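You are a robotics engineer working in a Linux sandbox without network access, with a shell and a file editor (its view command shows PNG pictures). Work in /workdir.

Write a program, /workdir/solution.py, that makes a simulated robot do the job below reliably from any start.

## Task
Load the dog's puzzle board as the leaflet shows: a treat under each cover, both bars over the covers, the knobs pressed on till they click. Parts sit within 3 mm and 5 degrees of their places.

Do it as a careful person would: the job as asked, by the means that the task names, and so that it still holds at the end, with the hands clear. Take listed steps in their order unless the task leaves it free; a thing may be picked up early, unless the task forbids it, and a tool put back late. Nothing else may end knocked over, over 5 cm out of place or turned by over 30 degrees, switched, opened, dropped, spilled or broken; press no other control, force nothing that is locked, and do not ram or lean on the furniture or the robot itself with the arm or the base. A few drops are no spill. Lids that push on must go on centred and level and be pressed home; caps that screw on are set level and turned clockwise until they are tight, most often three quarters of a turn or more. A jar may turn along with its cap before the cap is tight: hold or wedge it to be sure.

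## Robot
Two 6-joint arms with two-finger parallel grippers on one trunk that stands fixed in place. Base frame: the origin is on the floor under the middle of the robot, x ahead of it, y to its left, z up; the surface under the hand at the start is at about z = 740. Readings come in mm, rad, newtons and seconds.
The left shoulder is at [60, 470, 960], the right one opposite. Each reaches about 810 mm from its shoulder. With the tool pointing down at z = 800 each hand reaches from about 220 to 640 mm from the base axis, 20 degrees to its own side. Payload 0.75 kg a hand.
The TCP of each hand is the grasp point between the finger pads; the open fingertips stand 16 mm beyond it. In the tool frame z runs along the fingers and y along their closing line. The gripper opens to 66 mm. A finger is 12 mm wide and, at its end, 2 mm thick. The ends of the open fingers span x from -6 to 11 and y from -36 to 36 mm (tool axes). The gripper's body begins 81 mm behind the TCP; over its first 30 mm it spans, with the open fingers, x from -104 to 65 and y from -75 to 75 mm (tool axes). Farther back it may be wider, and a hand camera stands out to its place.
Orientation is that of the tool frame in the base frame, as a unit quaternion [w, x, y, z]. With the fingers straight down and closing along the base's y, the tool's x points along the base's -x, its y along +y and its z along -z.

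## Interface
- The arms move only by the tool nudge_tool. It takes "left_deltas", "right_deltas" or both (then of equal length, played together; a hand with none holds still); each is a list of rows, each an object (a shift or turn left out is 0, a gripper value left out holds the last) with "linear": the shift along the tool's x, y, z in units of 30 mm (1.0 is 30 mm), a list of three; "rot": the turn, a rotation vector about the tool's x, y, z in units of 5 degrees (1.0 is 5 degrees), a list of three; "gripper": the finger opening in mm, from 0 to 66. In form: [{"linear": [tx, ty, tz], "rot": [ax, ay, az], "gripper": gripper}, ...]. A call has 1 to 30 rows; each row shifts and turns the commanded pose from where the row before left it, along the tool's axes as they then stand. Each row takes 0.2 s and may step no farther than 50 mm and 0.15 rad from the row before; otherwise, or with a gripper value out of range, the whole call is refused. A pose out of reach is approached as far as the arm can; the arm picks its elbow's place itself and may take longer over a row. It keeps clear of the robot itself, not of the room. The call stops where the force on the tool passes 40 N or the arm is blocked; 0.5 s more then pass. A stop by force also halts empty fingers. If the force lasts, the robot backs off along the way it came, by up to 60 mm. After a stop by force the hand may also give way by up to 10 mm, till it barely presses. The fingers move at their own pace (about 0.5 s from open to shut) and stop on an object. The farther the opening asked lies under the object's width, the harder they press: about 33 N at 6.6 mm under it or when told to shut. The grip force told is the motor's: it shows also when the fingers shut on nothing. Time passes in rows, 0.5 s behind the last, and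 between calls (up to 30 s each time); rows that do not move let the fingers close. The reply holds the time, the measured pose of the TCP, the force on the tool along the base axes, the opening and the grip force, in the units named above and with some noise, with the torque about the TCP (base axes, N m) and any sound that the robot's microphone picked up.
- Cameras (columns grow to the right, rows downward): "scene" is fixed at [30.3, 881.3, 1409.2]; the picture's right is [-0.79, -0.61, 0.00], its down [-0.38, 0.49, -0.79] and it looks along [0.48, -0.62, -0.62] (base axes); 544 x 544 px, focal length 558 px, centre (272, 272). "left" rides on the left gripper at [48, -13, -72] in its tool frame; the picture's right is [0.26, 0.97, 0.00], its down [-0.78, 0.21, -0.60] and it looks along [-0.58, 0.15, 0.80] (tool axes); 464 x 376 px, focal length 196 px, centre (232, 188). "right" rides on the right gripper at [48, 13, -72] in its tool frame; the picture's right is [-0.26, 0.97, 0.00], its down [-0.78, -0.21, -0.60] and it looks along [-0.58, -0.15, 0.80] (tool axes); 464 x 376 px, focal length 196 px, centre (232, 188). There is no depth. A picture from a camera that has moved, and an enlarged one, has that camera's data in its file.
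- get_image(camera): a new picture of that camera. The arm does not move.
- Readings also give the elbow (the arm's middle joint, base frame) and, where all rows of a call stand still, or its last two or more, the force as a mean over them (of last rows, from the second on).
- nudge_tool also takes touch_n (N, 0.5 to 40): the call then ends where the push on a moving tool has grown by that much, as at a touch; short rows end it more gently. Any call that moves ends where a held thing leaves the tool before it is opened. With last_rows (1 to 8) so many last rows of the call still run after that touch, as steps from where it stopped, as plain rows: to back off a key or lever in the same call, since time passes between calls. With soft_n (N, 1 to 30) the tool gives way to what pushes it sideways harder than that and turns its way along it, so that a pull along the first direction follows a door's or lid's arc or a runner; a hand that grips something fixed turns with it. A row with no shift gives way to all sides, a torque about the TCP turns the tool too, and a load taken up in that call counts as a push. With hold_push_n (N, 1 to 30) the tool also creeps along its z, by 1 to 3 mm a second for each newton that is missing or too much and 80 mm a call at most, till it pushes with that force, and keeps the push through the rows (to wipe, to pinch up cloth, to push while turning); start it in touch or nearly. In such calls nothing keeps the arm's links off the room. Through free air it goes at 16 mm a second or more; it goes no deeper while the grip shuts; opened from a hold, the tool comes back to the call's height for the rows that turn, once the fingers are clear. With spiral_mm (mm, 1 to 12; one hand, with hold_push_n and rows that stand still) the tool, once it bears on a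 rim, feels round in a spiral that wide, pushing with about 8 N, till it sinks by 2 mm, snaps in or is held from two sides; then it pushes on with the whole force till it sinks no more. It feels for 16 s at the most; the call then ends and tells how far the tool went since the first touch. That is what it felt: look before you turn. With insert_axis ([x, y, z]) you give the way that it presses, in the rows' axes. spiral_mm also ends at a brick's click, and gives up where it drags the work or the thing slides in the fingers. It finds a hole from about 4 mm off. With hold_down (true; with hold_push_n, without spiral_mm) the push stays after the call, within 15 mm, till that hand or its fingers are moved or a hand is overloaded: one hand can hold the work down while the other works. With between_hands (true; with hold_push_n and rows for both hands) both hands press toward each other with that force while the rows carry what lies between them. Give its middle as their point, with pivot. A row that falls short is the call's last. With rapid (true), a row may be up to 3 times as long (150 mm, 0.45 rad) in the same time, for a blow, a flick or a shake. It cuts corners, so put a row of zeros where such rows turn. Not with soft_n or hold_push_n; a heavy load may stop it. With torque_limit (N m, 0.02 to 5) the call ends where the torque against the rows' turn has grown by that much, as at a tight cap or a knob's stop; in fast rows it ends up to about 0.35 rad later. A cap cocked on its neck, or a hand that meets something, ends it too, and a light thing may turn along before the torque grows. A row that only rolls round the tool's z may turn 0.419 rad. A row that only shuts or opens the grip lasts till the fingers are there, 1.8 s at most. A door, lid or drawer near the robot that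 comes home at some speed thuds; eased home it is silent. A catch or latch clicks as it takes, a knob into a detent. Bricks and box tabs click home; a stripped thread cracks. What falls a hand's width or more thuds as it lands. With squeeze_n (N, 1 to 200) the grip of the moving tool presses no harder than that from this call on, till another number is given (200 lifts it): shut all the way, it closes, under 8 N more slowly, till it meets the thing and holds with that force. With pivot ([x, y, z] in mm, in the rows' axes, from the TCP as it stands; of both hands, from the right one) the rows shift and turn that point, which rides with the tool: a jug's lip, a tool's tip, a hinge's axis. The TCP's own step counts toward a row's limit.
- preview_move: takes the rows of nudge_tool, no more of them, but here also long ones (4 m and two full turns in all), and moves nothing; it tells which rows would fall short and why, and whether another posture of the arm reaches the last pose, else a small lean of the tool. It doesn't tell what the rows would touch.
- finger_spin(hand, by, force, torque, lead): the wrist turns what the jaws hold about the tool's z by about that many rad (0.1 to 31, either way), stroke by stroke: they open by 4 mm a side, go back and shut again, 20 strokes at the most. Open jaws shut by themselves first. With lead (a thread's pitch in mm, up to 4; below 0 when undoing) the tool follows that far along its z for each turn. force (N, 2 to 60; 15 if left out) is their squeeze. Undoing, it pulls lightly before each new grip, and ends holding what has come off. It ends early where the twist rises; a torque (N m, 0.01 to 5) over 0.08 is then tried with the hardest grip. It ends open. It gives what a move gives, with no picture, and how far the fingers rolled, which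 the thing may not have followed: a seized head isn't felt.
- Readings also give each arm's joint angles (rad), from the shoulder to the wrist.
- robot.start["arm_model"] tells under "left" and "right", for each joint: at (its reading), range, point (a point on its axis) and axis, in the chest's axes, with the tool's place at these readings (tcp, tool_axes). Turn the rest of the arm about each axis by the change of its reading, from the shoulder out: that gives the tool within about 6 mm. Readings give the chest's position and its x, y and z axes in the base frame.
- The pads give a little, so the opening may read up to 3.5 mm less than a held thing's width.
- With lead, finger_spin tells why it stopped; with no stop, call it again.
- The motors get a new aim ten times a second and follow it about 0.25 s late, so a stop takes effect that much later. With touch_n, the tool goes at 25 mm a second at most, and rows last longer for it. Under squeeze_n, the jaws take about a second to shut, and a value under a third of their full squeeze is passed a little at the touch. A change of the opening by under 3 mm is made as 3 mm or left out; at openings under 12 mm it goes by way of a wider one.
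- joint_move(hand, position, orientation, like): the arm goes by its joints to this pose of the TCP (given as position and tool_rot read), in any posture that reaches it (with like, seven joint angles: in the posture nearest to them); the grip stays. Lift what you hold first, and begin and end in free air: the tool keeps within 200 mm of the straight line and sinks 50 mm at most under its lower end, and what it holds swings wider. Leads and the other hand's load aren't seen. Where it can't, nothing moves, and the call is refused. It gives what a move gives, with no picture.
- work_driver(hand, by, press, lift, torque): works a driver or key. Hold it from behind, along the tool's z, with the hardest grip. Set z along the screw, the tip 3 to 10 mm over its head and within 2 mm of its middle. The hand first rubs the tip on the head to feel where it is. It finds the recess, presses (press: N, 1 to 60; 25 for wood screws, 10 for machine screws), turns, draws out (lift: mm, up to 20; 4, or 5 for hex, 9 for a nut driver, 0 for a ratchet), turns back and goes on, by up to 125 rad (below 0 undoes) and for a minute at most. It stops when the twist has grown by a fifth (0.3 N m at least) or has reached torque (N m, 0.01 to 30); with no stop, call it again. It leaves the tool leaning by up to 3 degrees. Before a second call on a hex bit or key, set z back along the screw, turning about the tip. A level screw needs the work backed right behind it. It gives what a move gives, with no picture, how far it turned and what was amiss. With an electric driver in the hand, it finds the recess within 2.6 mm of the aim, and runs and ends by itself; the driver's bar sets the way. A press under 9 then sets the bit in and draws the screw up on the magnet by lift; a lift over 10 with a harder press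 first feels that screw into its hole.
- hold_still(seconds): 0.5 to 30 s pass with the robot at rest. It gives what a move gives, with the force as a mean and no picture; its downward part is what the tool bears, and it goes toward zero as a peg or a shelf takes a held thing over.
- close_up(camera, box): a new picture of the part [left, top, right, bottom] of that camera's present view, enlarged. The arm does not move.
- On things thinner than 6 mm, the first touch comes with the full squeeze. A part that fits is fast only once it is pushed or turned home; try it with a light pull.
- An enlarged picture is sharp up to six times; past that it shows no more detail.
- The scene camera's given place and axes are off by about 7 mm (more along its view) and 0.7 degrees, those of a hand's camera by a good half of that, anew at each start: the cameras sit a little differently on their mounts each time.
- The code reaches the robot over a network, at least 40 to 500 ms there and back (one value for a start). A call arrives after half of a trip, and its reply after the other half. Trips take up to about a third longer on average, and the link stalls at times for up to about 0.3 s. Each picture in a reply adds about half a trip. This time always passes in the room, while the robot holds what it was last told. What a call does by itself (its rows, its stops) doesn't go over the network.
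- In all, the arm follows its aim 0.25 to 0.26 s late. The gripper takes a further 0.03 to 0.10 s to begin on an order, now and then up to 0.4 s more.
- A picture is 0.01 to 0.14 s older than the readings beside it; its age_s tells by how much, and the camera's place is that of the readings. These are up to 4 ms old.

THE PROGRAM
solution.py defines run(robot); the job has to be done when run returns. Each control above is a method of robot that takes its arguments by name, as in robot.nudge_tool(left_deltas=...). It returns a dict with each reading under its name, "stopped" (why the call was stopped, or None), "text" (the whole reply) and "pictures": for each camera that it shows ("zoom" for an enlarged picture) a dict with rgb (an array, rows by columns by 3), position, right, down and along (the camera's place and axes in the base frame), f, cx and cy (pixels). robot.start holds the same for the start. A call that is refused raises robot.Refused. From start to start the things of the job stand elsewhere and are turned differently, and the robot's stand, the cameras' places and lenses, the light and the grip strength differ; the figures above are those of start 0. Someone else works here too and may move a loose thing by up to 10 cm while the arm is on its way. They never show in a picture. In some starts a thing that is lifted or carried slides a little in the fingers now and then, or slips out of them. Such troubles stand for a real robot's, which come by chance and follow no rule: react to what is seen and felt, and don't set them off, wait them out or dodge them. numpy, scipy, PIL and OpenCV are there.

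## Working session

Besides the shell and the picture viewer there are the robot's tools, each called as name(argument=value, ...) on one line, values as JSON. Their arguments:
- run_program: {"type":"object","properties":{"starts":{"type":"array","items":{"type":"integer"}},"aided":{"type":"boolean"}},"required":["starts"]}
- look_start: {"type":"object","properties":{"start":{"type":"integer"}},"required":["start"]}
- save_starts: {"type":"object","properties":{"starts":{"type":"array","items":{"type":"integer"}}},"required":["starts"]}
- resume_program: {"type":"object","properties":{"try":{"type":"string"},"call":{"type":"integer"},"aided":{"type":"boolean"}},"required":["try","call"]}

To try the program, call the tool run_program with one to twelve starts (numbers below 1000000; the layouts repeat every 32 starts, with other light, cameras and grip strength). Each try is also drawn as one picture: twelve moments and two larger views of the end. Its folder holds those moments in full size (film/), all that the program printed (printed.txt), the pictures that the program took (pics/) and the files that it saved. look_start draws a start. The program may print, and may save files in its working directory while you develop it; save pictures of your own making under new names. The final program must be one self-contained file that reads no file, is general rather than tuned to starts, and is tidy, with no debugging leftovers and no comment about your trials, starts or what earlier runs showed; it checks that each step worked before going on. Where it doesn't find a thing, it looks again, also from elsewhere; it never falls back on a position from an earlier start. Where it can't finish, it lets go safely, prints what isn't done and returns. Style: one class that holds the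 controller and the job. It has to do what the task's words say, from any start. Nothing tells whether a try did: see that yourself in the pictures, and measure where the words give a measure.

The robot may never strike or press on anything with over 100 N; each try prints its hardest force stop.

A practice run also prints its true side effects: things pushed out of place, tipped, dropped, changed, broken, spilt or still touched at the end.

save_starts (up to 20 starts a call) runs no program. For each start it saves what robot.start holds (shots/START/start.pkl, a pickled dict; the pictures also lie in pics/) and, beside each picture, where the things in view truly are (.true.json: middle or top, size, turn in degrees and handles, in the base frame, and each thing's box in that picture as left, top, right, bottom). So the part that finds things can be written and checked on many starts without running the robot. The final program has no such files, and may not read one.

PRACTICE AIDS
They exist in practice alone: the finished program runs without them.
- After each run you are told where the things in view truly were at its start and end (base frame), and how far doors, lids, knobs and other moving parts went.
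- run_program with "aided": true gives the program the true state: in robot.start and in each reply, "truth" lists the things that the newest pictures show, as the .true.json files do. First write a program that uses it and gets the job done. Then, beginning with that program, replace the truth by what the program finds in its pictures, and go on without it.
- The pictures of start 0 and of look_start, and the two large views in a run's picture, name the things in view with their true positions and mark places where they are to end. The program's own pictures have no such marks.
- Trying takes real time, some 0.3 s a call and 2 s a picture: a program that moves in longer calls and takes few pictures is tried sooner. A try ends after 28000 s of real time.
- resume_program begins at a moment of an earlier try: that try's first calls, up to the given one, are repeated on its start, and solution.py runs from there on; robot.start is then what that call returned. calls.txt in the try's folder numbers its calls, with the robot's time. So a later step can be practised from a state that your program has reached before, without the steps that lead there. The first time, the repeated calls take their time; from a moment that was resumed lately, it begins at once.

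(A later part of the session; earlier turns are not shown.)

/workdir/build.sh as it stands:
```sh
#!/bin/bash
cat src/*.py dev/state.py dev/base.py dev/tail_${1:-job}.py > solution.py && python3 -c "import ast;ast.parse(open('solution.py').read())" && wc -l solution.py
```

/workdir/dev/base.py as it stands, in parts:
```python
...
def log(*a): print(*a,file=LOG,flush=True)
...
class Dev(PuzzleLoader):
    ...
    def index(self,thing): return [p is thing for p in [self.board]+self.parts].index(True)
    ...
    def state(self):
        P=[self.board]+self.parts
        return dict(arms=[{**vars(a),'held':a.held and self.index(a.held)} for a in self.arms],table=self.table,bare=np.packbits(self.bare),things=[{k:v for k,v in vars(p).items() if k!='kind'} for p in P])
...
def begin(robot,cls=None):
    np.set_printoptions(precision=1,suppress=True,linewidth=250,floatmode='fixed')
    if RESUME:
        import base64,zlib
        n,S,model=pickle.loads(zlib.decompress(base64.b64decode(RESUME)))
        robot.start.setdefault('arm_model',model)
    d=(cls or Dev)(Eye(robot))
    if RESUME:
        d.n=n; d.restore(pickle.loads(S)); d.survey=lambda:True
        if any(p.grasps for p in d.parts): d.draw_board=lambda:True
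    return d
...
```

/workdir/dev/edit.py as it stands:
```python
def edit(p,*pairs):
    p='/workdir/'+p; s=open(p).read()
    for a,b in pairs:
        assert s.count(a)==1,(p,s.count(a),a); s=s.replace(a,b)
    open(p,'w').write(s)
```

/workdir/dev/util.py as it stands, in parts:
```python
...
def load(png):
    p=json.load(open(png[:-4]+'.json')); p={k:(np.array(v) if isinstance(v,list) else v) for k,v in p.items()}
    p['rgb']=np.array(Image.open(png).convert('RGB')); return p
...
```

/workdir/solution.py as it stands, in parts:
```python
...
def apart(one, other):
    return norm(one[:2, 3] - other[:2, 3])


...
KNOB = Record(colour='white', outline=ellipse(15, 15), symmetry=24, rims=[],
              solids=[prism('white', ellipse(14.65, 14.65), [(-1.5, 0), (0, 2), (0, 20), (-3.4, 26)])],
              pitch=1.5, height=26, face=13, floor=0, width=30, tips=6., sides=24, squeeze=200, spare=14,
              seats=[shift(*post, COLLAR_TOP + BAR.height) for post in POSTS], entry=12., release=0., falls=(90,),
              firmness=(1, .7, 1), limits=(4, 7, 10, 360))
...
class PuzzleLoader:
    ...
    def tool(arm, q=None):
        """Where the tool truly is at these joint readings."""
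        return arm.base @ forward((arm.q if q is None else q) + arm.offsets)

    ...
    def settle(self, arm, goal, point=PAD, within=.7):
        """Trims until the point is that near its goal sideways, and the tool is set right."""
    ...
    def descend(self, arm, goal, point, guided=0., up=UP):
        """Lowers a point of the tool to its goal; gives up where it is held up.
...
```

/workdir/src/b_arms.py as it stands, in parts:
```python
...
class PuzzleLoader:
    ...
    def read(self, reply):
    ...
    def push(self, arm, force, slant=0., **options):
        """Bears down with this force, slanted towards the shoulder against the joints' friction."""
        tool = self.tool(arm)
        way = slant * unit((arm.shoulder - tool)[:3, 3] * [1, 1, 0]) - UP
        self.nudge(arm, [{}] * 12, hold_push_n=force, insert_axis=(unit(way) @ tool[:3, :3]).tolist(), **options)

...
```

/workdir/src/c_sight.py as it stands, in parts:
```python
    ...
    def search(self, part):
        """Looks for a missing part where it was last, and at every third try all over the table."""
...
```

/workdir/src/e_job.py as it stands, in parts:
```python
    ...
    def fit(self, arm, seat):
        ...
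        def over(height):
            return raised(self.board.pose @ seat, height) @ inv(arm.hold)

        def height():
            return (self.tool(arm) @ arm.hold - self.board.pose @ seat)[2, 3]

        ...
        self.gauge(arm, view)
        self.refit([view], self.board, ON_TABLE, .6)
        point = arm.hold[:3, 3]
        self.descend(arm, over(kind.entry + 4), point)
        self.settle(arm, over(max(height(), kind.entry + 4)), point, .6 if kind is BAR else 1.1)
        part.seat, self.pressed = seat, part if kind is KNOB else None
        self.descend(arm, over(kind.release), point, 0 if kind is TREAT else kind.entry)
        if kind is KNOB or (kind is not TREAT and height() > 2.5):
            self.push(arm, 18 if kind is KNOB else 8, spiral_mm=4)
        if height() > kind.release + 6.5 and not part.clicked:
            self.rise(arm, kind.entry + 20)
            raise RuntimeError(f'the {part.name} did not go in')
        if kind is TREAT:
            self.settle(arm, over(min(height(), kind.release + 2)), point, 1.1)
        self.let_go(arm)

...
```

```bash
cd /workdir && awk '/FIT knob/{n++} n==2' runs/038_start47/log.txt | head -50 | cut -c1-200
```

```text
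[575] FIT knob left [-116.0   46.0   58.0] lean 30
      [576] glide left to [474.8 -63.1 876.3] miss [ 0.9 -1.2  0.6] q [-0.9  0.9  0.7  0.1  0.9 -0.1]
   [577] gauge  knob 0.95 [-0.5  0.6  0.9 -0.0 -0.0  0.7] 0.95 [-1.3  0.6  2.1 -0.1  5.8  1.0]
   [577] refit board True score 1.00 share 0.20 n1 moved [-0.7 -1.4 -0.0 -0.0 -0.0  0.0] z -0.0
      [578] glide left to [475.3 -61.8 852.3] miss [ 0.8 -0.4  1.6] q [-0.9  1.0  0.8  0.1  0.9 -0.1]
   [579] gauge  knob 0.70 [-0.5  0.5  0.1  0.0 -0.1  0.1] 0.70 [ 0.6  0.2 -3.1 -0.1 -7.4 -0.1]
   [579] refit board True score 1.00 share 0.19 n1 moved [-0.8  0.3 -0.6 -0.1 -0.2 -0.1] z -0.6
      [580] trim [  1.1  -1.1 -10.4  -0.2   0.3  -0.0] -> [ 1.7 -1.7  1.9 -0.5  0.0 -0.0] F [-2.0  4.0  1.0]
      [581] trim [ 1.7 -1.7  0.0 -0.5  0.0 -0.0] -> [ 0.5 -0.1  0.5  0.2 -0.1 -0.0] F [-4.0  6.0  0.0]
      [582] trim [ 0.5 -0.1 -6.8  0.2 -0.1 -0.0] -> [-1.5  0.9 -4.1  0.5  0.4  0.1] F [-0.0  1.0  5.0]
      [583] trim [  0.0   0.0 -10.9   0.0   0.0   0.0] -> [ -3.1   2.5 -10.4   0.9   0.7  -0.3] F [ 0.0 -0.0  8.0]
   [584] TEXT stopped in row 12 (left hand): it sank and bears again, or is held from two sides | the left tool went since the first touch: [3.4, -4.1, -7.7]
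   [585] PUSH 18 moved [ 3.7 -3.7 -7.4] clicked False
   letgo knob [ 9.7 -7.6  3.3 -3.1 -3.5  0.6]
      [587] grip 44 -> 43.7 0.2 moved [0.7 0.4 0.1]
      [588] glide left to [484.2 -68.9 882.2] miss [-0.8  0.3 -4.6] q [-0.9  0.9  0.8  0.1  0.8 -0.1]
      [589] glide left to [ 341.0  541.7 1060.0] miss [ 0.5  0.2 -0.7] q [ 0.2 -0.2  1.8  0.0  1.5  0.0]
      [590] glide right to [472.3 -62.5 889.9] miss [ 3.6 -2.4  6.9] q [ 0.8  0.9  0.8 -0.0  1.4 -0.9]
   [591] refit board True score 0.90 share 0.56 n1 moved [ 1.3  0.5 -0.8  0.1 -0.1  0.3] z -0.8
      [592] glide right to [480.4 -70.6 889.9] miss [ 1.4 -1.9 -3.1] q [ 0.8  0.8  0.8 -0.0  1.4  0.9]
   [593] refit board True score 0.84 share 0.37 n2 moved [-0.4 -0.1 -0.4 -0.0 -0.1 -0.2] z -0.4
   [593] refit knob True score 0.95 share 2.76 n2 moved [ 2.9 -3.7  7.4 20.8 19.7  2.6] z 64.8
   RESULT knob [ 2.9 -3.7  7.4 20.8 19.7  2.6] 0.95
[593] SETBACK the knob does not sit right
[593] APPROACH knob right at [480.2 -68.5 806.2] 4 tilt 29 lean 10 gap 52 t 1323.0
      [594] glide right to [488.6 -77.4 902.6] miss [ 1.8 -0.1  5.7] q [0.6 0.9 0.7 0.3 1.5 1.1]
      [595] grip 52 -> 52.0 0.0 moved [ 0.4 -0.2  0.0]
   [596] refit knob True score 1.00 share 1.44 n1 moved [-1.6  2.1  3.4  1.0  0.6 -1.9] z 69.0
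      [597] glide right to [488.5 -77.1 861.6] miss [2.7 0.3 5.7] q [0.6 0.9 0.8 0.3 1.4 1.1]
   [598] refit knob True score 1.00 share 1.43 n1 moved [ 0.7 -0.9 -2.0  0.8  0.8  0.2] z 66.8
      [599] trim [ 3.0  0.5  0.0  1.1  0.3 -0.1] -> [0.0 0.5 1.6 0.5 0.1 0.4] F [-1.0 -2.0  1.0]
      [600] trim [ 0.0  0.5 -8.3  0.5  0.1  0.4] -> [ 0.0  0.1 -2.7  0.3  0.1 -0.2] F [-1.0 -1.0  1.0]
      [601] trim [ 0.0  0.1 -9.7  0.3  0.1 -0.2] -> [ 0.4  0.5  3.4  0.7 -0.3 -0.2] F [-8.0 -5.0  0.0]
      [602] trim [ 0.4  0.5 -6.3  0.7 -0.3 -0.2] -> [-1.1 -1.1 -4.3  0.3 -0.0  0.1] F [1.0 1.0 2.0]
      [603] trim [-1.1 -1.1 -4.3  0.3 -0.0  0.1] -> [ 2.8  2.3  4.1  1.1 -1.1 -0.2] F [-7.0 -5.0  1.0]
   arrived [-0.3 -3.7  3.7  1.5  0.3  0.3]
      [604] trim [ 2.8  2.3  4.1  1.1 -1.1 -0.2] -> [-0.5  0.3  1.6  0.8 -0.3 -0.0] F [ 2.0  2.0 -1.0]
      [605] grip 0 -> 29.1 31.4 moved [1.7 0.9 2.5]
      [606] glide right to [490.9 -76.8 880.0] miss [0.1 1.1 2.9] q [0.6 0.9 0.7 0.3 1.5 1.1]
   [607] gauge  knob 0.98 [-0.1  0.2  0.3  0.1  0.1 -0.8] 1.00 [-1.4  0.1  1.9 -0.0  9.7  0.7]
```

```bash
cd /workdir && cat > tmp/k2.py <<'E'
import glob,re,numpy as np
rows=[]
num=lambda s:[float(x) for x in re.findall(r'-?\d+\.?\d*',s)]
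for f in sorted(glob.glob('runs/03[0-9]_start*/log.txt'))+sorted(glob.glob('runs/02[8-9]_start*/log.txt')):
    L=open(f).read().split('\n')
    for i,l in enumerate(L):
        if 'FIT knob' in l:
            seg=[]
            for m in L[i+1:]:
                if 'APPROACH' in m or 'FIT ' in m: break
                seg.append(m)
            lg=[m for m in seg if 'letgo' in m]
            if not lg: continue
            k=seg.index(lg[0])
            g=[m for m in seg if 'glide' in m]
            q=num(re.search(r'q (\[[^\]]*\])',g[1]).group(1))
            o=num(lg[0]); push=[m for m in seg[:k] if 'PUSH' in m]
            tr=[num(m.split('->')[1]) for m in seg[:k] if 'trim' in m][-2:]
            res=[num(m) for m in seg if 'RESULT' in m]
            rows.append((np.hypot(*o[:2]),f"{f.split('/')[1]:12} lean {l.split('lean')[1]:3} elbow {q[2]} off {np.hypot(*o[:2]):4.1f} z {o[2]:4.1f} click {'True' in push[0]!s:5} trims {[t[:3] for t in tr]} tilt {np.hypot(*res[0][3:5]) if res else 0:.0f} z {res[0][2] if res else 0} {'SB' if any('SETBACK' in m for m in seg) else ''} n{l.split(']')[0][1:]}"))
for r in sorted(rows): print(r[1])
E
python3 tmp/k2.py
```

```text
031_start39  lean  1  elbow 1.5 off  0.2 z -1.5 click True  trims [[0.0, 1.6, -2.2], [-0.2, 0.5, -5.4]] tilt 4 z 0.6  n677
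038_start47  lean  4  elbow 1.5 off  0.2 z -1.1 click True  trims [[0.6, -1.0, -1.3], [-0.5, 1.0, -0.9]] tilt 6 z 1.1  n546
038_start52  lean  1  elbow 1.6 off  0.3 z -0.1 click True  trims [[0.5, 0.2, -2.5], [-0.0, 0.2, -2.3]] tilt 5 z 1.9  n589
030_start40  lean  11 elbow 1.6 off  0.4 z  1.2 click True  trims [[-0.1, -0.4, -3.5], [-0.1, -0.2, -3.3]] tilt 3 z 0.2  n673
032_start18  lean  15 elbow 0.9 off  0.6 z -0.7 click True  trims [[0.5, 2.5, -4.7], [0.9, 1.7, -5.0]] tilt 3 z 0.4  n681
028_start3   lean  29 elbow 2.0 off  0.6 z -2.9 click True  trims [[-0.5, 0.5, -1.0], [0.4, -0.5, -0.6]] tilt 5 z 1.1  n1144
032_start17  lean  1  elbow 1.6 off  0.7 z -0.2 click True  trims [[0.4, -1.1, -1.7], [0.1, 0.1, -1.5]] tilt 3 z -0.1  n606
030_start66  lean  25 elbow 0.7 off  0.8 z  1.5 click False trims [[-0.3, -0.9, -0.7], [-0.6, 1.6, -7.5]] tilt 2 z -0.2  n747
038_start45  lean  15 elbow 1.1 off  0.8 z -1.9 click True  trims [[-0.4, 0.4, -3.3], [-0.3, -0.2, -2.7]] tilt 2 z -0.1  n653
038_start44  lean  20 elbow 1.1 off  0.9 z  3.1 click False trims [[-0.0, 0.6, -3.9], [-0.7, 1.0, -4.7]] tilt 4 z 1.2  n587
029_start1   lean  25 elbow 0.9 off  1.0 z  1.6 click False trims [[-0.0, -0.3, 0.7], [0.1, -0.1, -0.1]] tilt 3 z 0.5  n778
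030_start32  lean  1  elbow 1.6 off  1.0 z  0.8 click True  trims [[-0.2, 0.7, -2.2], [-0.1, 0.1, -2.1]] tilt 5 z 1.4  n656
031_start41  lean  1  elbow 1.5 off  1.0 z -0.3 click True  trims [[0.7, 0.3, -1.2], [0.4, -0.6, -1.2]] tilt 2 z -0.4  n654
038_start47  lean  10 elbow 1.0 off  1.1 z -4.3 click True  trims [[-0.6, -1.0, -2.4], [-1.0, -0.8, -4.0]] tilt 3 z -0.1  n607
038_start52  lean  26 elbow 1.3 off  1.1 z -3.6 click False trims [[-1.0, -1.1, -3.3], [0.4, 1.1, 0.5]] tilt 6 z 1.3  n655
033_start5   lean  1  elbow 1.8 off  1.2 z  2.4 click False trims [[-0.6, -1.0, -1.0], [-0.0, 0.1, -7.4]] tilt 3 z 1.5  n700
029_start1   lean  10 elbow 1.9 off  1.2 z  1.3 click False trims [[-0.2, -0.6, 1.6], [-0.2, 0.3, -3.3]] tilt 6 z 2.6  n724
032_start21  lean  30 elbow 0.9 off  1.3 z -2.8 click True  trims [[-0.2, 0.9, -2.0], [0.2, -0.1, -0.1]] tilt 1 z -1.1  n537
031_start37  lean  25 elbow 1.2 off  1.4 z -0.5 click True  trims [[0.0, 0.1, -1.4], [-0.1, 0.1, -1.3]] tilt 4 z 0.5  n619
031_start37  lean  35 elbow 1.6 off  1.4 z -1.5 click False trims [[-0.2, 1.0, -1.5], [-1.0, -0.2, -6.4]] tilt 4 z 2.3  n661
028_start4   lean  1  elbow 1.6 off  1.5 z  0.4 click True  trims [[0.1, 0.1, -1.5], [-0.1, 0.0, -1.5]] tilt 2 z 0.1  n628
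030_start32  lean  20 elbow 0.9 off  1.7 z -1.6 click False trims [[-0.5, 2.7, -2.8], [-1.6, 1.9, -9.8]] tilt 4 z 0.5  n687
028_start0   lean  0  elbow 1.7 off  1.7 z  1.4 click False trims [[0.0, 0.0, -1.5], [0.0, 0.1, -1.5]] tilt 5 z 1.2  n718
038_start43  lean  25 elbow 0.8 off  1.8 z -4.1 click True  trims [[0.5, 0.6, -1.7], [0.2, -0.1, 0.6]] tilt 2 z 0.4  n670
030_start40  lean  1  elbow 1.6 off  2.0 z -2.1 click True  trims [[-1.2, 0.4, -2.3], [1.9, -0.5, -1.2]] tilt 2 z 0.3  n612
028_start0   lean  14 elbow 0.8 off  2.1 z -0.7 click False trims [[0.0, -0.0, -2.0], [-0.0, 0.1, -1.7]] tilt 3 z 0.7  n787
031_start35  lean  30 elbow 1.8 off  2.2 z  0.4 click False trims [[-0.3, 0.3, -0.6], [0.0, -0.5, -0.6]] tilt 3 z 1.1  n686
031_start42  lean  1  elbow 1.6 off  2.4 z  1.0 click False trims [[0.1, 0.0, -1.6], [0.0, 0.1, -1.6]] tilt 9 z 2.1  n519
030_start66  lean  1  elbow 1.5 off  2.5 z  1.2 click False trims [[-0.0, 0.7, -1.9], [0.0, -0.1, -1.4]] tilt 3 z 1.0  n698
032_start21  lean  1  elbow 1.5 off  2.5 z  2.1 click False trims [[-0.2, 0.2, -1.5], [0.0, 0.0, -1.5]] tilt 5 z 1.5  n595
032_start16  lean  1  elbow 1.5 off  2.6 z  2.4 click False trims [[0.4, -0.8, -2.1], [-0.1, 0.4, -1.9]] tilt 4 z 0.9  n605
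031_start39  lean  26 elbow 0.9 off  2.9 z -1.0 click False trims [[-0.5, 0.5, -4.0], [-0.2, 0.0, 0.5]] tilt 3 z 0.0  n712
036_start4   lean  4  elbow 1.9 off  2.9 z  0.6 click True  trims [[0.0, 0.0, -1.6], [-0.1, 0.0, -1.5]] tilt 3 z 0.2  n751
030_start38  lean  20 elbow 0.9 off  2.9 z  0.7 click False trims [[-0.1, -0.2, -2.7], [-0.1, -0.0, -2.7]] tilt 3 z 0.7  n759
032_start20  lean  1  elbow 1.6 off  3.0 z  1.7 click False trims [[0.0, -0.0, -1.8], [0.1, 0.1, -1.7]] tilt 5 z 1.7  n762
038_start46  lean  1  elbow 1.4 off  3.0 z  3.3 click False trims [[-0.5, 0.7, -3.5], [-0.1, -0.0, -3.5]] tilt 4 z 1.3  n577
032_start16  lean  36 elbow 1.0 off  3.2 z -0.2 click False trims [[-0.3, 0.5, -3.4], [-0.2, 0.9, -8.4]] tilt 5 z 1.3  n651
038_start44  lean  25 elbow 1.9 off  3.2 z -0.5 click False trims [[0.2, 0.5, 0.4], [0.4, -0.0, -0.4]] tilt 3 z 2.1  n636
032_start17  lean  26 elbow 0.9 off  3.4 z -0.8 click False trims [[0.0, 0.6, -3.5], [-0.0, -0.2, 0.5]] tilt 2 z -0.3  n636
032_start19  lean  1  elbow 1.5 off  3.7 z  1.3 click False trims [[0.1, 0.1, -1.6], [-0.0, 0.1, -1.4]] tilt 9 z 2.1  n588
038_start46  lean  31 elbow 0.9 off  3.7 z -1.7 click False trims [[0.6, -1.5, -0.4], [-0.3, 0.9, 1.5]] tilt 3 z -0.2  n626
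038_start43  lean  1  elbow 1.6 off  3.7 z  2.2 click False trims [[-2.8, 3.1, -3.2], [-1.1, 1.5, -4.1]] tilt 6 z 1.8  n625
030_start38  lean  2  elbow 1.5 off  3.8 z  1.2 click False trims [[0.0, 0.1, -1.9], [-0.1, 0.2, -1.6]] tilt 7 z 2.7  n672
032_start19  lean  25 elbow 0.9 off  3.8 z -1.1 click False trims [[1.6, -0.6, 5.1], [-0.0, -0.1, -1.2]] tilt 3 z 0.9  n640
038_start45  lean  4  elbow 1.7 off  3.8 z  1.8 click False trims [[0.1, 0.0, -2.6], [0.4, 0.4, -2.4]] tilt 5 z 1.6  n574
031_start42  lean  26 elbow 0.9 off  4.1 z -1.5 click True  trims [[0.1, 0.4, -1.8], [-0.1, 0.3, 0.0]] tilt 3 z -0.4  n569
038_start45  lean  26 elbow 0.9 off  4.8 z  3.1 click False trims [[0.3, 0.1, -1.5], [-1.5, 2.2, -8.4]] tilt 12 z 4.1 SB n620
033_start5   lean  36 elbow 1.6 off  5.0 z -1.0 click False trims [[-0.2, -0.0, -0.2], [-0.0, 0.2, -0.2]] tilt 3 z 2.0  n750
032_start20  lean  20 elbow 0.8 off  5.0 z  4.0 click False trims [[0.1, 0.9, -4.0], [-1.0, 1.1, -4.6]] tilt 15 z 4.3 SB n814
032_start18  lean  9  elbow 1.8 off  5.0 z  1.1 click False trims [[0.9, 2.6, 1.7], [-0.3, 0.0, -0.5]] tilt 5 z 2.8  n606
031_start41  lean  30 elbow 0.9 off  5.2 z  3.1 click False trims [[0.3, -0.6, -2.6], [-1.9, 2.0, -8.1]] tilt 10 z 3.7  n687
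030_start40  lean  31 elbow 1.4 off  7.6 z  1.5 click False trims [[-1.0, 1.3, -1.7], [-0.1, 2.8, -7.6]] tilt 25 z 5.8 SB n641
032_start20  lean  14 elbow 1.0 off  7.8 z  4.3 click False trims [[-0.7, -0.9, -4.5], [-1.0, -1.3, -5.4]] tilt 3 z 0.5  n846
033_start5   lean  25 elbow 1.2 off  8.0 z  3.8 click False trims [[0.4, 1.5, -3.8], [-0.2, 0.7, -5.6]] tilt 13 z 10.0 SB n668
031_start35  lean  20 elbow 1.3 off  8.5 z -0.9 click False trims [[-0.0, -0.1, -1.4], [-0.1, 0.1, -1.2]] tilt 4 z 0.7  n638
030_start38  lean  25 elbow 1.0 off  8.5 z  3.5 click False trims [[-0.4, 0.4, -1.8], [-0.7, 0.9, -4.6]] tilt 13 z 4.6 SB n723
038_start52  lean  25 elbow 1.0 off 10.2 z  2.5 click False trims [[-0.6, 1.1, -2.2], [-1.8, 0.9, -8.2]] tilt 13 z 4.4 SB n623
038_start47  lean  30 elbow 0.8 off 12.3 z  3.3 click False trims [[-1.5, 0.9, -4.1], [-3.1, 2.5, -10.4]] tilt 29 z 7.4 SB n575
```

```bash
cd /workdir && cat dev/tail_one.py && cat > dev/resume.py <<'E'
import sys,pickle,zlib,base64
# usage: resume.py RUN n [RUN n ...] (the last mark at or before n) | resume.py none
if sys.argv[1]=='none': open('dev/state.py','w').write('\nRESUME=None\n'); sys.exit()
model=pickle.load(open('shots/0/start.pkl','rb'))['arm_model']; states=[]
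for run,at in zip(sys.argv[1::2],sys.argv[2::2]):
    L=pickle.load(open(f'runs/{run}/log.pkl','rb'))
    states.append([m for m in L['marks'] if m[0]<=int(at)][-1]); print(run,'resume at call',states[-1][0])
open('dev/state.py','w').write('\nRESUME=%r\n'%base64.b64encode(zlib.compress(pickle.dumps((states,model)))).decode())
E
python3 - <<'E'
exec(open('dev/edit.py').read())
edit('dev/base.py',("n,S,model=pickle.loads","states,model=pickle.loads"),
("        d.n=n; d.restore","        n,S=min(states,key=lambda s:sum(norm(a.q-o['q']) for a,o in zip(d.arms,pickle.loads(s[1])['arms'])))\n        d.n=n; d.restore"))
edit('src/e_job.py',("""            self.push(arm, 18 if kind is KNOB else 8, spiral_mm=4)
""","""            self.push(arm, 18 if kind is KNOB else 8, spiral_mm=4)
        if kind is KNOB and not part.clicked and apart(self.tool(arm) @ arm.hold, self.board.pose @ seat) > 4:
            self.settle(arm, over(height()), point, 1.5)  # the arm has given way and cocked the knob on its post
            self.descend(arm, over(0), point)
"""))
E
python3 dev/resume.py 038_start47 575 038_start52 623 038_start45 620 030_start38 723 032_start20 814 030_start40 641; ./build.sh one; echo "NAME='knob'" >> solution.py
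```

```text
def run(robot):
    """Fits only the parts named here."""
    d=begin(robot); t=time.process_time()
    try:
        d.persist(14,d.advance,[p for p in d.parts if p.name==NAME]); d.persist(3,d.retire)
    except Exception as e: print('ERR',traceback.format_exc()[-900:]); log('ERR',e)
    print('cpu',round(time.process_time()-t),'t',d.reply['t'],'fitted',sum(p.seat is not None for p in d.parts))
    end(d)
038_start47 resume at call 575
038_start52 resume at call 623
038_start45 resume at call 620
030_start38 resume at call 723
032_start20 resume at call 814
030_start40 resume at call 641
1686 solution.py
```

resume_program(try="038_start47", call=575)

```text
start 47: the program ran to its end; ended at 1379 s after 48 calls; force stops 0; side effects: none; picture: runs/039_start47/film.png
truly, at the start (base frame, mm): puzzle board middle [461.0, -1.0, 775.0], turned -170.0 degrees; dog treat middle [525.0, -415.0, 752.0], turned -78.0 degrees; dog treat middle [529.0, -463.0, 752.0], turned -97.0 degrees; dog treat middle [573.0, -410.0, 752.0], turned -81.0 degrees; dog treat middle [577.0, -458.0, 752.0], turned -70.0 degrees; dog treat middle [620.0, -406.0, 752.0], turned -90.0 degrees; dog treat middle [625.0, -453.0, 752.0], turned -75.0 degrees; round cover middle [372.0, 166.0, 759.0], turned 97.0 degrees; square cover middle [549.0, 437.0, 759.0], turned 112.0 degrees; triangle cover middle [493.0, 223.0, 759.0], turned -179.0 degrees; hexagon cover middle [766.0, 311.0, 759.0], turned -81.0 degrees; oval cover middle [588.0, 352.0, 759.0], turned -77.0 degrees; pentagon cover middle [486.0, 359.0, 759.0], turned -3.0 degrees; lock bar middle [377.0, -219.0, 747.0], turned 12.0 degrees; lock bar middle [576.0, -310.0, 747.0], turned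 177.0 degrees; lock knob middle [661.0, 292.0, 753.0], turned 141.0 degrees
truly, at the end (base frame, mm): puzzle board middle [364.0, -15.0, 775.0], turned 178.0 degrees; round cover middle [471.0, 27.0, 789.0], turned 162.0 degrees; square cover middle [395.0, 30.0, 789.0], turned 88.0 degrees; triangle cover middle [319.0, 26.0, 789.0], turned 178.0 degrees; hexagon cover middle [257.0, -56.0, 789.0], turned 118.0 degrees; oval cover middle [332.0, -59.0, 789.0], turned 178.0 degrees; pentagon cover middle [412.0, -63.0, 789.0], turned -110.0 degrees; lock bar middle [367.0, -61.0, 790.0], turned -1.0 degrees; lock bar middle [360.0, 31.0, 790.0], turned 178.0 degrees; lock knob middle [478.0, -65.0, 811.0], turned 146.0 degrees; lock knob middle [249.0, 35.0, 811.0], turned -1.0 degrees; treat tray middle [575.0, -434.0, 746.0], turned -85.0 degrees
cpu 1 t 1378.6 fitted 16
```

```bash
cd /workdir; head -60 runs/039_start47/log.txt | cut -c1-200; tail -3 solution.py | cut -c1-100
```

```text
[575] FIT knob left [-116.0   46.0   58.0] lean 30
      [576] glide left to [474.8 -63.1 876.3] miss [ 0.7 -1.2  0.7] q [-0.9  0.9  0.7  0.1  0.9 -0.1]
   [577] gauge  knob 0.95 [-0.6  0.6  0.9 -0.0 -0.0  0.7] 0.95 [-1.3  0.6  2.1 -0.1  5.6  1.0]
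   [577] refit board True score 1.00 share 0.20 n1 moved [-0.6 -1.4 -0.0 -0.0 -0.0  0.0] z -0.0
      [578] glide left to [475.2 -61.8 852.3] miss [ 0.5 -0.9  0.3] q [-0.9  1.0  0.8  0.1  0.8 -0.1]
   [579] gauge  knob 0.73 [-0.5  0.6  0.0  0.0 -0.1  0.1] 0.80 [ 0.1  0.3 -2.0 -0.1 -4.4 -0.0]
   [579] refit board True score 0.98 share 0.19 n1 moved [-0.5  0.2 -0.6 -0.1 -0.2 -0.1] z -0.6
      [580] trim [ 1.1 -1.4 -5.8 -0.1  0.4 -0.1] -> [ 1.8 -2.4  5.0 -0.7 -0.0 -0.1] F [-4.0  6.0  0.0]
      [581] trim [ 1.8 -2.4  0.0 -0.7 -0.0 -0.1] -> [ 0.0  0.1 -0.3  0.0  0.5 -0.1] F [-4.0  6.0  2.0]
      [582] trim [ 0.0  0.1 -8.6  0.0  0.5 -0.1] -> [-1.1  2.5 -4.7  0.6  0.8 -0.1] F [ 1.0 -1.0  2.0]
      [583] trim [-1.1  2.5 -6.6  0.6  0.8 -0.1] -> [-0.1  1.2 -4.3 -0.1  0.7  0.2] F [-1.0  1.0  6.0]
      [584] trim [  0.0   0.0 -10.9   0.0  -0.0   0.0] -> [-2.6  2.4 -8.5  0.6  0.7  0.1] F [ 1.0 -0.0  8.0]
   [585] TEXT stopped in row 12 (left hand): it sank and bears again, or is held from two sides | the left tool went since the first touch: [2.0, -2.7, -5.5]
   [586] PUSH 18 moved [ 2.0 -2.6 -5.4] clicked False
      [587] trim [-5.6  7.0  0.0  2.3  3.2 -0.0] -> [-2.1  1.4 -4.1  0.9  0.7  0.1] F [ 2.0 -1.0 -3.0]
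      [588] trim [-2.1  1.4 -4.1  0.9  0.7  0.1] -> [-1.8  1.1 -4.2  1.0  0.4  0.1] F [ 0.0 -0.0  1.0]
      [589] trim [-1.8  1.1 -4.2  1.0  0.4  0.1] -> [-1.4  0.6 -4.0  0.9  0.1  0.0] F [0.0 2.0 1.0]
      [590] trim [-1.4  0.6 -4.0  0.9  0.1  0.0] -> [-1.5  0.7 -3.7  1.0 -0.0 -0.1] F [ 5.0 -5.0  4.0]
      [591] trim [-1.5  0.7 -3.7  1.0 -0.0 -0.1] -> [-0.5 -0.4 -0.0  0.2  0.2 -0.3] F [ 6.0 -6.0  4.0]
      [592] trim [-0.5 -0.4 -3.3  0.2  0.2 -0.3] -> [-0.5 -0.4 -1.5  0.2  0.1 -0.0] F [ 0.0  3.0 14.0]
      [593] trim [-0.5 -0.4 -1.5  0.2  0.1 -0.0] -> [-0.5 -0.6 -1.6  0.2  0.1  0.1] F [-1.0  4.0 14.0]
      [594] trim [-0.5 -0.6 -1.6  0.2  0.1  0.1] -> [-0.5 -0.4 -1.6  0.3  0.1 -0.0] F [-0.0  7.0 15.0]
      [595] trim [-0.5 -0.4 -1.6  0.3  0.1 -0.0] -> [-0.5 -0.4 -1.6  0.3  0.0 -0.1] F [-5.0 12.0 11.0]
   letgo knob [ 0.5  0.5  1.6 -0.3 -0.0  0.1]
      [597] grip 44 -> 43.7 0.0 moved [ 0.4  0.6 -0.1]
      [598] glide left to [476.8 -61.1 880.9] miss [-0.4  0.1 -4.9] q [-0.9  0.9  0.7  0.1  0.9 -0.1]
      [599] glide left to [ 341.0  541.7 1060.0] miss [ 1.2  1.2 -0.2] q [ 0.2 -0.2  1.8  0.0  1.5  0.0]
      [600] glide right to [473.0 -62.3 889.9] miss [ 3.5 -2.4  7.0] q [ 0.8  0.9  0.8 -0.0  1.4 -0.8]
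   [601] refit board True score 0.91 share 0.52 n1 moved [ 1.3 -0.5 -0.7 -0.0 -0.1  0.8] z -0.7
      [602] glide right to [480.1 -68.7 890.0] miss [-0.4 -2.6 -2.7] q [ 0.8  0.9  0.8 -0.0  1.4  0.7]
   [603] refit board True score 0.90 share 0.38 n1 moved [-0.0 -0.4 -0.5 -0.0 -0.1 -0.2] z -0.5
   [603] refit knob True score 1.00 share 2.86 n1 moved [-1.9 -0.5  1.4 -0.8  3.0  4.3] z 58.6
   RESULT knob [-1.9 -0.5  1.4 -0.8  3.0  4.3] 1.00
      [604] glide right to [479.7 -60.1 877.5] miss [ 0.9 -1.6  5.6] q [ 0.8  0.9  0.8 -0.0  1.4 -0.0]
      [605] grip 0 -> 0.0 24.2 moved [ 0.2  1.3 -0.5]
   [606] refit board True score 0.86 share 0.30 n2 moved [ 0.3  0.6 -0.4 -0.1 -0.1  0.3] z -0.4
      [607] trim [  0.6  -3.2 -10.9   0.1   0.1  -0.2] -> [ 0.3 -0.9 -3.4  0.2 -0.8  0.1] F [2.0 2.0 2.0]
      [608] trim [ 0.3 -0.9 -7.1  0.2 -0.8  0.1] -> [ 2.1  2.9  2.9  1.1 -1.1 -0.0] F [1.0 1.0 2.0]
      [609] trim [ 2.1  2.9 -4.2  1.1 -1.1 -0.0] -> [ 1.1  0.7  1.5  0.7 -0.7 -0.1] F [-2.0 -3.0  1.0]
      [610] trim [ 1.1  0.7  0.0  0.7 -0.7 -0.1] -> [ 0.2 -0.6  2.4  0.4 -0.4 -0.1] F [2.0 3.0 2.0]
      [611] trim [ 0.2 -0.6  3.9  0.4 -0.4 -0.1] -> [ 1.8  1.3  2.2  0.9 -0.7  0.3] F [ 1.0  1.0 -2.0]
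      [612] trim [ 1.8  1.3  0.0  0.9 -0.7  0.3] -> [-1.4  0.1 -2.8  0.4  0.1  0.2] F [ 4.0  5.0 -1.0]
      [613] trim [-1.4  0.1  0.0  0.4  0.1  0.2] -> [ 0.0 -1.1 -1.5  0.1 -0.1 -0.4] F [ 7.0  7.0 -1.0]
      [614] trim [ 0.0 -1.1 -7.1  0.1 -0.1 -0.4] -> [ 1.1  0.6  1.0  0.7 -0.6 -0.0] F [-4.0 -4.0  0.0]
   [615] TEXT  | heard: snap
   [616] PUSH 30 moved [ 0.1 -0.2 -1.3] clicked True
      [617] glide right to [478.7 -60.9 882.2] miss [-1.2  1.2 -1.2] q [ 0.8  0.8  0.9 -0.1  1.2 -0.0]
      [618] glide right to [470.3 -60.5 890.1] miss [ 0.7 -0.8  0.2] q [ 0.8  0.8  0.8 -0.1  1.4 -1.0]
      [619] grip 66 -> 65.8 0.1 moved [-0.2  0.5 -0.1]
   [620] refit board True score 0.94 share 0.65 n1 moved [-0.3 -0.6 -0.8  0.1 -0.1 -0.2] z -0.8
      [621] glide right to [479.0 -66.0 890.3] miss [-0.4  0.4  0.1] q [ 0.8  0.9  0.8 -0.0  1.4  0.6]
   [622] refit board True score 0.89 share 0.37 n1 moved [-0.1 -0.1 -0.2 -0.0 -0.0 -0.1] z -0.2
   [622] refit knob True score 1.00 share 2.73 n1 moved [-1.1 -0.8  0.5 -2.2  1.9 -2.2] z 58.2
   RESULT knob [-1.1 -0.8  0.5 -2.2  1.9 -2.2] 1.00
      [623] glide right to [ 341.0 -541.7 1060.0] miss [0.1 1.0 1.1] q [-0.2 -0.2  1.8 -0.0  1.5 -0.0]
    print('cpu',round(time.process_time()-t),'t',d.reply['t'],'fitted',sum(p.seat is not None for p 
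    end(d)
NAME='knob'
```

```bash
cd /workdir && sed -i 's/            self.descend(arm, over(0), point)/            self.descend(arm, over(1), point)/' src/e_job.py && ./build.sh one; echo "NAME='knob'" >> solution.py
```

```text
1686 solution.py
```

resume_program(try="038_start52", call=623)

```text
start 52: the program ran to its end; ended at 1401 s after 45 calls; force stops 0; side effects: none; picture: runs/040_start52/film.png
truly, at the start (base frame, mm): puzzle board middle [478.0, 33.0, 775.0], turned -176.0 degrees; dog treat middle [536.0, -299.0, 752.0], turned -83.0 degrees; dog treat middle [536.0, -347.0, 752.0], turned -102.0 degrees; dog treat middle [584.0, -299.0, 752.0], turned -86.0 degrees; dog treat middle [584.0, -347.0, 752.0], turned -75.0 degrees; dog treat middle [632.0, -299.0, 752.0], turned -95.0 degrees; dog treat middle [632.0, -347.0, 752.0], turned -80.0 degrees; round cover middle [581.0, 604.0, 759.0], turned 141.0 degrees; square cover middle [409.0, 571.0, 759.0], turned 106.0 degrees; triangle cover middle [731.0, 371.0, 759.0], turned 171.0 degrees; hexagon cover middle [611.0, 281.0, 759.0], turned 128.0 degrees; oval cover middle [353.0, 310.0, 759.0], turned -78.0 degrees; pentagon cover middle [388.0, 422.0, 759.0], turned -4.0 degrees; lock bar middle [553.0, -123.0, 747.0], turned -4.0 degrees; lock bar middle [546.0, -203.0, 747.0], turned -170.0 degrees; lock knob middle [519.0, 468.0, 753.0], turned -19.0 degrees
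truly, at the end (base frame, mm): puzzle board middle [349.0, 17.0, 775.0], turned -178.0 degrees; round cover middle [454.0, 65.0, 789.0], turned 91.0 degrees; square cover middle [377.0, 64.0, 789.0], turned 2.0 degrees; triangle cover middle [303.0, 55.0, 789.0], turned -178.0 degrees; hexagon cover middle [245.0, -32.0, 789.0], turned 62.0 degrees; oval cover middle [321.0, -30.0, 789.0], turned -179.0 degrees; pentagon cover middle [395.0, -25.0, 789.0], turned 38.0 degrees; lock bar middle [356.0, -28.0, 790.0], turned 2.0 degrees; lock bar middle [342.0, 62.0, 790.0], turned -179.0 degrees; lock knob middle [232.0, 59.0, 811.0], turned -88.0 degrees; lock knob middle [466.0, -26.0, 811.0], turned -123.0 degrees
cpu 1 t 1400.5 fitted 16
```

resume_program(try="030_start40", call=641)

```text
start 40: the program ran to its end; ended at 1197 s after 22 calls; force stops 0; side effects: none; picture: runs/041_start40/film.png
truly, at the start (base frame, mm): puzzle board middle [373.0, 99.0, 775.0], turned 90.0 degrees; dog treat middle [496.0, -217.0, 752.0], turned -82.0 degrees; dog treat middle [496.0, -265.0, 752.0], turned -101.0 degrees; dog treat middle [544.0, -216.0, 752.0], turned -85.0 degrees; dog treat middle [544.0, -264.0, 752.0], turned -74.0 degrees; dog treat middle [592.0, -216.0, 752.0], turned -94.0 degrees; dog treat middle [592.0, -264.0, 752.0], turned -79.0 degrees; round cover middle [370.0, 333.0, 759.0], turned 67.0 degrees; square cover middle [527.0, 560.0, 759.0], turned -78.0 degrees; triangle cover middle [565.0, 35.0, 759.0], turned 99.0 degrees; hexagon cover middle [495.0, 354.0, 759.0], turned -82.0 degrees; oval cover middle [641.0, 112.0, 759.0], turned -86.0 degrees; pentagon cover middle [622.0, 461.0, 759.0], turned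 -156.0 degrees; lock bar middle [536.0, -93.0, 747.0], turned 2.0 degrees; lock bar middle [555.0, -150.0, 747.0], turned -180.0 degrees; lock knob middle [726.0, 416.0, 753.0], turned -56.0 degrees
truly, at the end (base frame, mm): puzzle board middle [288.0, 28.0, 775.0], turned 88.0 degrees; round cover middle [332.0, -79.0, 789.0], turned 104.0 degrees; square cover middle [334.0, -3.0, 789.0], turned 179.0 degrees; triangle cover middle [339.0, 78.0, 789.0], turned -32.0 degrees; hexagon cover middle [245.0, 135.0, 789.0], turned -151.0 degrees; oval cover middle [244.0, 59.0, 789.0], turned 87.0 degrees; pentagon cover middle [240.0, -20.0, 789.0], turned 161.0 degrees; lock bar middle [334.0, 33.0, 790.0], turned 88.0 degrees; lock bar middle [242.0, 25.0, 790.0], turned -91.0 degrees; lock knob middle [239.0, -86.0, 811.0], turned -144.0 degrees; lock knob middle [337.0, 143.0, 811.0], turned 172.0 degrees
cpu 1 t 1197.2 fitted 16
```

resume_program(try="032_start20", call=814)

```text
start 20: the program ran to its end; ended at 1613 s after 50 calls; force stops 0; side effects: none; picture: runs/042_start20/film.png
truly, at the start (base frame, mm): puzzle board middle [478.0, 33.0, 775.0], turned -176.0 degrees; dog treat middle [536.0, -299.0, 752.0], turned -83.0 degrees; dog treat middle [536.0, -347.0, 752.0], turned -102.0 degrees; dog treat middle [584.0, -299.0, 752.0], turned -86.0 degrees; dog treat middle [584.0, -347.0, 752.0], turned -75.0 degrees; dog treat middle [632.0, -299.0, 752.0], turned -95.0 degrees; dog treat middle [632.0, -347.0, 752.0], turned -80.0 degrees; round cover middle [581.0, 604.0, 759.0], turned 141.0 degrees; square cover middle [409.0, 571.0, 759.0], turned 106.0 degrees; triangle cover middle [731.0, 371.0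, 759.0], turned 171.0 degrees; hexagon cover middle [611.0, 281.0, 759.0], turned 128.0 degrees; oval cover middle [353.0, 310.0, 759.0], turned -78.0 degrees; pentagon cover middle [388.0, 422.0, 759.0], turned -4.0 degrees; lock bar middle [553.0, -123.0, 747.0], turned -4.0 degrees; lock bar middle [546.0, -203.0, 747.0], turned -170.0 degrees; lock knob middle [519.0, 468.0, 753.0], turned -19.0 degrees
truly, at the end (base frame, mm): puzzle board middle [347.0, 23.0, 775.0], turned -179.0 degrees; round cover middle [453.0, 71.0, 789.0], turned 80.0 degrees; square cover middle [377.0, 69.0, 789.0], turned 1.0 degrees; triangle cover middle [301.0, 62.0, 789.0], turned -179.0 degrees; hexagon cover middle [243.0, -25.0, 789.0], turned 62.0 degrees; oval cover middle [319.0, -24.0, 789.0], turned -178.0 degrees; pentagon cover middle [397.0, -24.0, 789.0], turned -107.0 degrees; lock bar middle [354.0, -22.0, 790.0], turned 0.0 degrees; lock bar middle [342.0, 69.0, 790.0], turned -179.0 degrees; lock knob middle [230.0, 66.0, 811.0], turned -99.0 degrees; lock knob middle [465.0, -20.0, 811.0], turned -117.0 degrees
cpu 1 t 1613.4 fitted 16
```

```bash
cd /workdir; for r in runs/04[0-2]_*; do echo == $r; awk '/letgo/{n++} n<1' $r/log.txt | tail -12 | cut -c1-170; grep -E "letgo|RESULT|SETBACK|PUSH" $r/log.txt; done
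```

```text
== runs/040_start52
      [628] trim [ 1.0 -1.0 -5.7 -0.1  0.4 -0.2] -> [ 1.7 -1.7  1.9 -0.7  0.5  0.3] F [-2.0  1.0  1.0]
      [629] trim [ 1.7 -1.7 -3.8 -0.7  0.5  0.3] -> [-0.4  0.2 -0.4  0.6 -0.1 -0.3] F [-2.0  1.0  1.0]
      [630] trim [-0.4  0.2 -8.2  0.6 -0.1 -0.3] -> [-1.1  1.0 -2.0  0.6  0.1  0.1] F [-4.0  3.0  4.0]
      [631] trim [  0.0   0.0 -10.2  -0.0   0.0  -0.0] -> [-2.1  1.7 -8.7  0.6  0.4 -0.2] F [-0.0  1.0  8.0]
   [632] TEXT stopped in row 12 (left hand): it sank and bears again, or is held from two sides | the left tool went since the first touch: [2.4, -3.0, -5.7]
   [633] PUSH 18 moved [ 2.5 -2.7 -5.8] clicked False
      [634] trim [-6.4  6.1  0.0  2.8  2.0  0.1] -> [-3.4  1.0 -3.2  0.7  1.0 -0.1] F [ 3.0 -3.0 -3.0]
      [635] trim [-3.4  1.0 -3.2  0.7  1.0 -0.1] -> [-2.6  0.5 -3.2  0.6  0.5  0.2] F [ 3.0  1.0 -1.0]
      [636] trim [-2.6  0.5 -3.2  0.6  0.5  0.2] -> [-1.4 -0.2 -3.2  0.5 -0.1  0.2] F [ 3.0  1.0 -0.0]
      [637] trim [-1.4 -0.2 -3.2  0.5 -0.1  0.2] -> [-1.5 -0.2 -3.1  0.6 -0.3 -0.3] F [3.0 0.0 1.0]
      [638] trim [-1.5 -0.2 -3.1  0.6 -0.3 -0.3] -> [-1.0 -0.4 -1.6  0.5 -0.7  0.3] F [ 6.0 -0.0  3.0]
      [639] trim [-1.0 -0.4 -3.6  0.5 -0.7  0.3] -> [-1.2 -0.5 -0.7  0.1 -0.2 -0.5] F [1.0 2.0 7.0]
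   [633] PUSH 18 moved [ 2.5 -2.7 -5.8] clicked False
   letgo knob [-0.2  1.3  1.7 -0.2 -0.1  0.5]
   RESULT knob [-1.6 -1.0  1.8 -0.7  2.1  1.9] 0.98
   [661] PUSH 30 moved [-1.0 -1.3 -1.0] clicked True
   RESULT knob [-0.0 -2.6 -0.1 -6.0 -0.1  1.1] 0.88
== runs/041_start40
   [644] refit board True score 1.00 share 0.30 n1 moved [-0.9 -1.4 -1.1  0.0 -0.3 -0.0] z -1.1
      [645] glide left to [253.4 -86.6 850.5] miss [ 0.0  0.4 -3.1] q [-1.2  0.7  1.4 -0.3  0.7  0.7]
   [646] gauge  knob 1.00 [-0.2  0.1  0.4 -0.0  0.5  0.4] 1.00 [-0.5  0.1  0.4  0.0  5.2 -0.6]
   [646] refit board True score 0.99 share 0.25 n1 moved [-0.4 -0.2 -0.2 -0.1 -0.0  0.1] z -1.3
      [647] trim [-0.2  0.4 -7.2  0.6  0.2  0.3] -> [ 0.8 -0.0  0.6 -0.0 -0.3 -0.2] F [-2.0  4.0  0.0]
      [648] trim [ 0.8 -0.0 -6.6 -0.0 -0.3 -0.2] -> [ 1.0  0.6 -0.1 -0.2 -0.3  0.3] F [-1.0  5.0  1.0]
      [649] trim [ 1.0  0.6  0.0 -0.2 -0.3  0.3] -> [-1.2  0.5  0.6 -0.5  0.0 -0.1] F [-2.0  5.0  2.0]
      [650] trim [-1.2  0.5  0.0 -0.5  0.0 -0.1] -> [-0.1  0.2  0.3 -0.5 -0.0  0.3] F [-0.0  3.0  1.0]
      [651] trim [-0.1  0.2 -7.6 -0.5 -0.0  0.3] -> [ 0.2 -0.6  0.2 -0.3 -0.2 -0.1] F [ 1.0 -0.0  1.0]
      [652] trim [ 0.0  0.0 -7.5  0.0  0.0  0.0] -> [ 0.1  0.2 -0.4  0.1  0.0  0.0] F [ 0.0 -1.0  1.0]
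   [653] TEXT stopped in row 12 (left hand): it sank and bears again, or is held from two sides | the left tool went since the first touch: [-0.4, 0.6, -2.3] | heard: sna
   [654] PUSH 18 moved [-0.6  0.5 -2.9] clicked True
   [654] PUSH 18 moved [-0.6  0.5 -2.9] clicked True
   letgo knob [-0.4 -0.9 -2.4  0.2 -0.7 -0.0]
   RESULT knob [ 0.8  0.0  0.5 -1.3 -3.5  0.3] 0.90
== runs/042_start20
   [826] TEXT  | the left tool went since the first touch: [3.5, -6.5, -4.7]
   [827] PUSH 18 moved [ 2.9 -6.2 -4.1] clicked False
      [828] trim [-5.0  9.2  0.0  0.6  1.1 -0.3] -> [-2.9  1.9 -2.3  0.7  0.8  0.1] F [ 11.0 -11.0  -4.0]
      [829] trim [-2.9  1.9  0.0  0.7  0.8  0.1] -> [-1.5 -1.9 -1.2  0.1  0.0 -0.3] F [ 8.0 -7.0 -2.0]
      [830] trim [-1.5 -1.9 -3.4  0.1  0.0 -0.3] -> [-1.4 -1.9 -0.1  0.5 -0.2  0.3] F [ 5.0 -3.0  2.0]
      [831] trim [-1.4 -1.9  0.0  0.5 -0.2  0.3] -> [-1.6 -2.1  0.5 -0.0  0.4 -0.2] F [-0.0  6.0  3.0]
      [832] trim [-1.6 -2.1  0.0 -0.0  0.4 -0.2] -> [-1.6 -1.8  0.1  0.3  0.0  0.0] F [4.0 3.0 8.0]
      [833] trim [-1.6 -1.8  0.0  0.3  0.0  0.0] -> [-1.7 -1.9 -0.0  0.2  0.2 -0.6] F [0.0 7.0 5.0]
      [834] trim [-1.7 -1.9  0.0  0.2  0.2 -0.6] -> [-1.5 -1.7  0.0  0.3  0.1  0.1] F [2.0 8.0 6.0]
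      [835] trim [-1.5 -1.7 -2.4  0.3  0.1  0.1] -> [-1.7 -1.5 -2.4  0.7 -0.3  0.1] F [ 3.0  8.0 10.0]
      [836] trim [-1.7 -1.5 -2.4  0.7 -0.3  0.1] -> [-2.2 -0.9 -2.3  0.6  0.2 -0.4] F [2.0 9.0 7.0]
      [837] trim [-2.2 -0.9 -2.3  0.6  0.2 -0.4] -> [-2.3 -0.7 -2.3  0.5  0.3 -0.0] F [ 4.0  9.0 10.0]
   [827] PUSH 18 moved [ 2.9 -6.2 -4.1] clicked False
   letgo knob [ 0.6  2.3  3.3  0.0 -0.6  0.0]
   RESULT knob [-1.8 -0.7  0.5 -2.0  2.6  1.3] 1.00
   [857] PUSH 30 moved [-1.1 -2.3 -0.4] clicked True
   RESULT knob [-0.0 -1.5 -0.7 -3.3 -0.4 -5.2] 1.00
```

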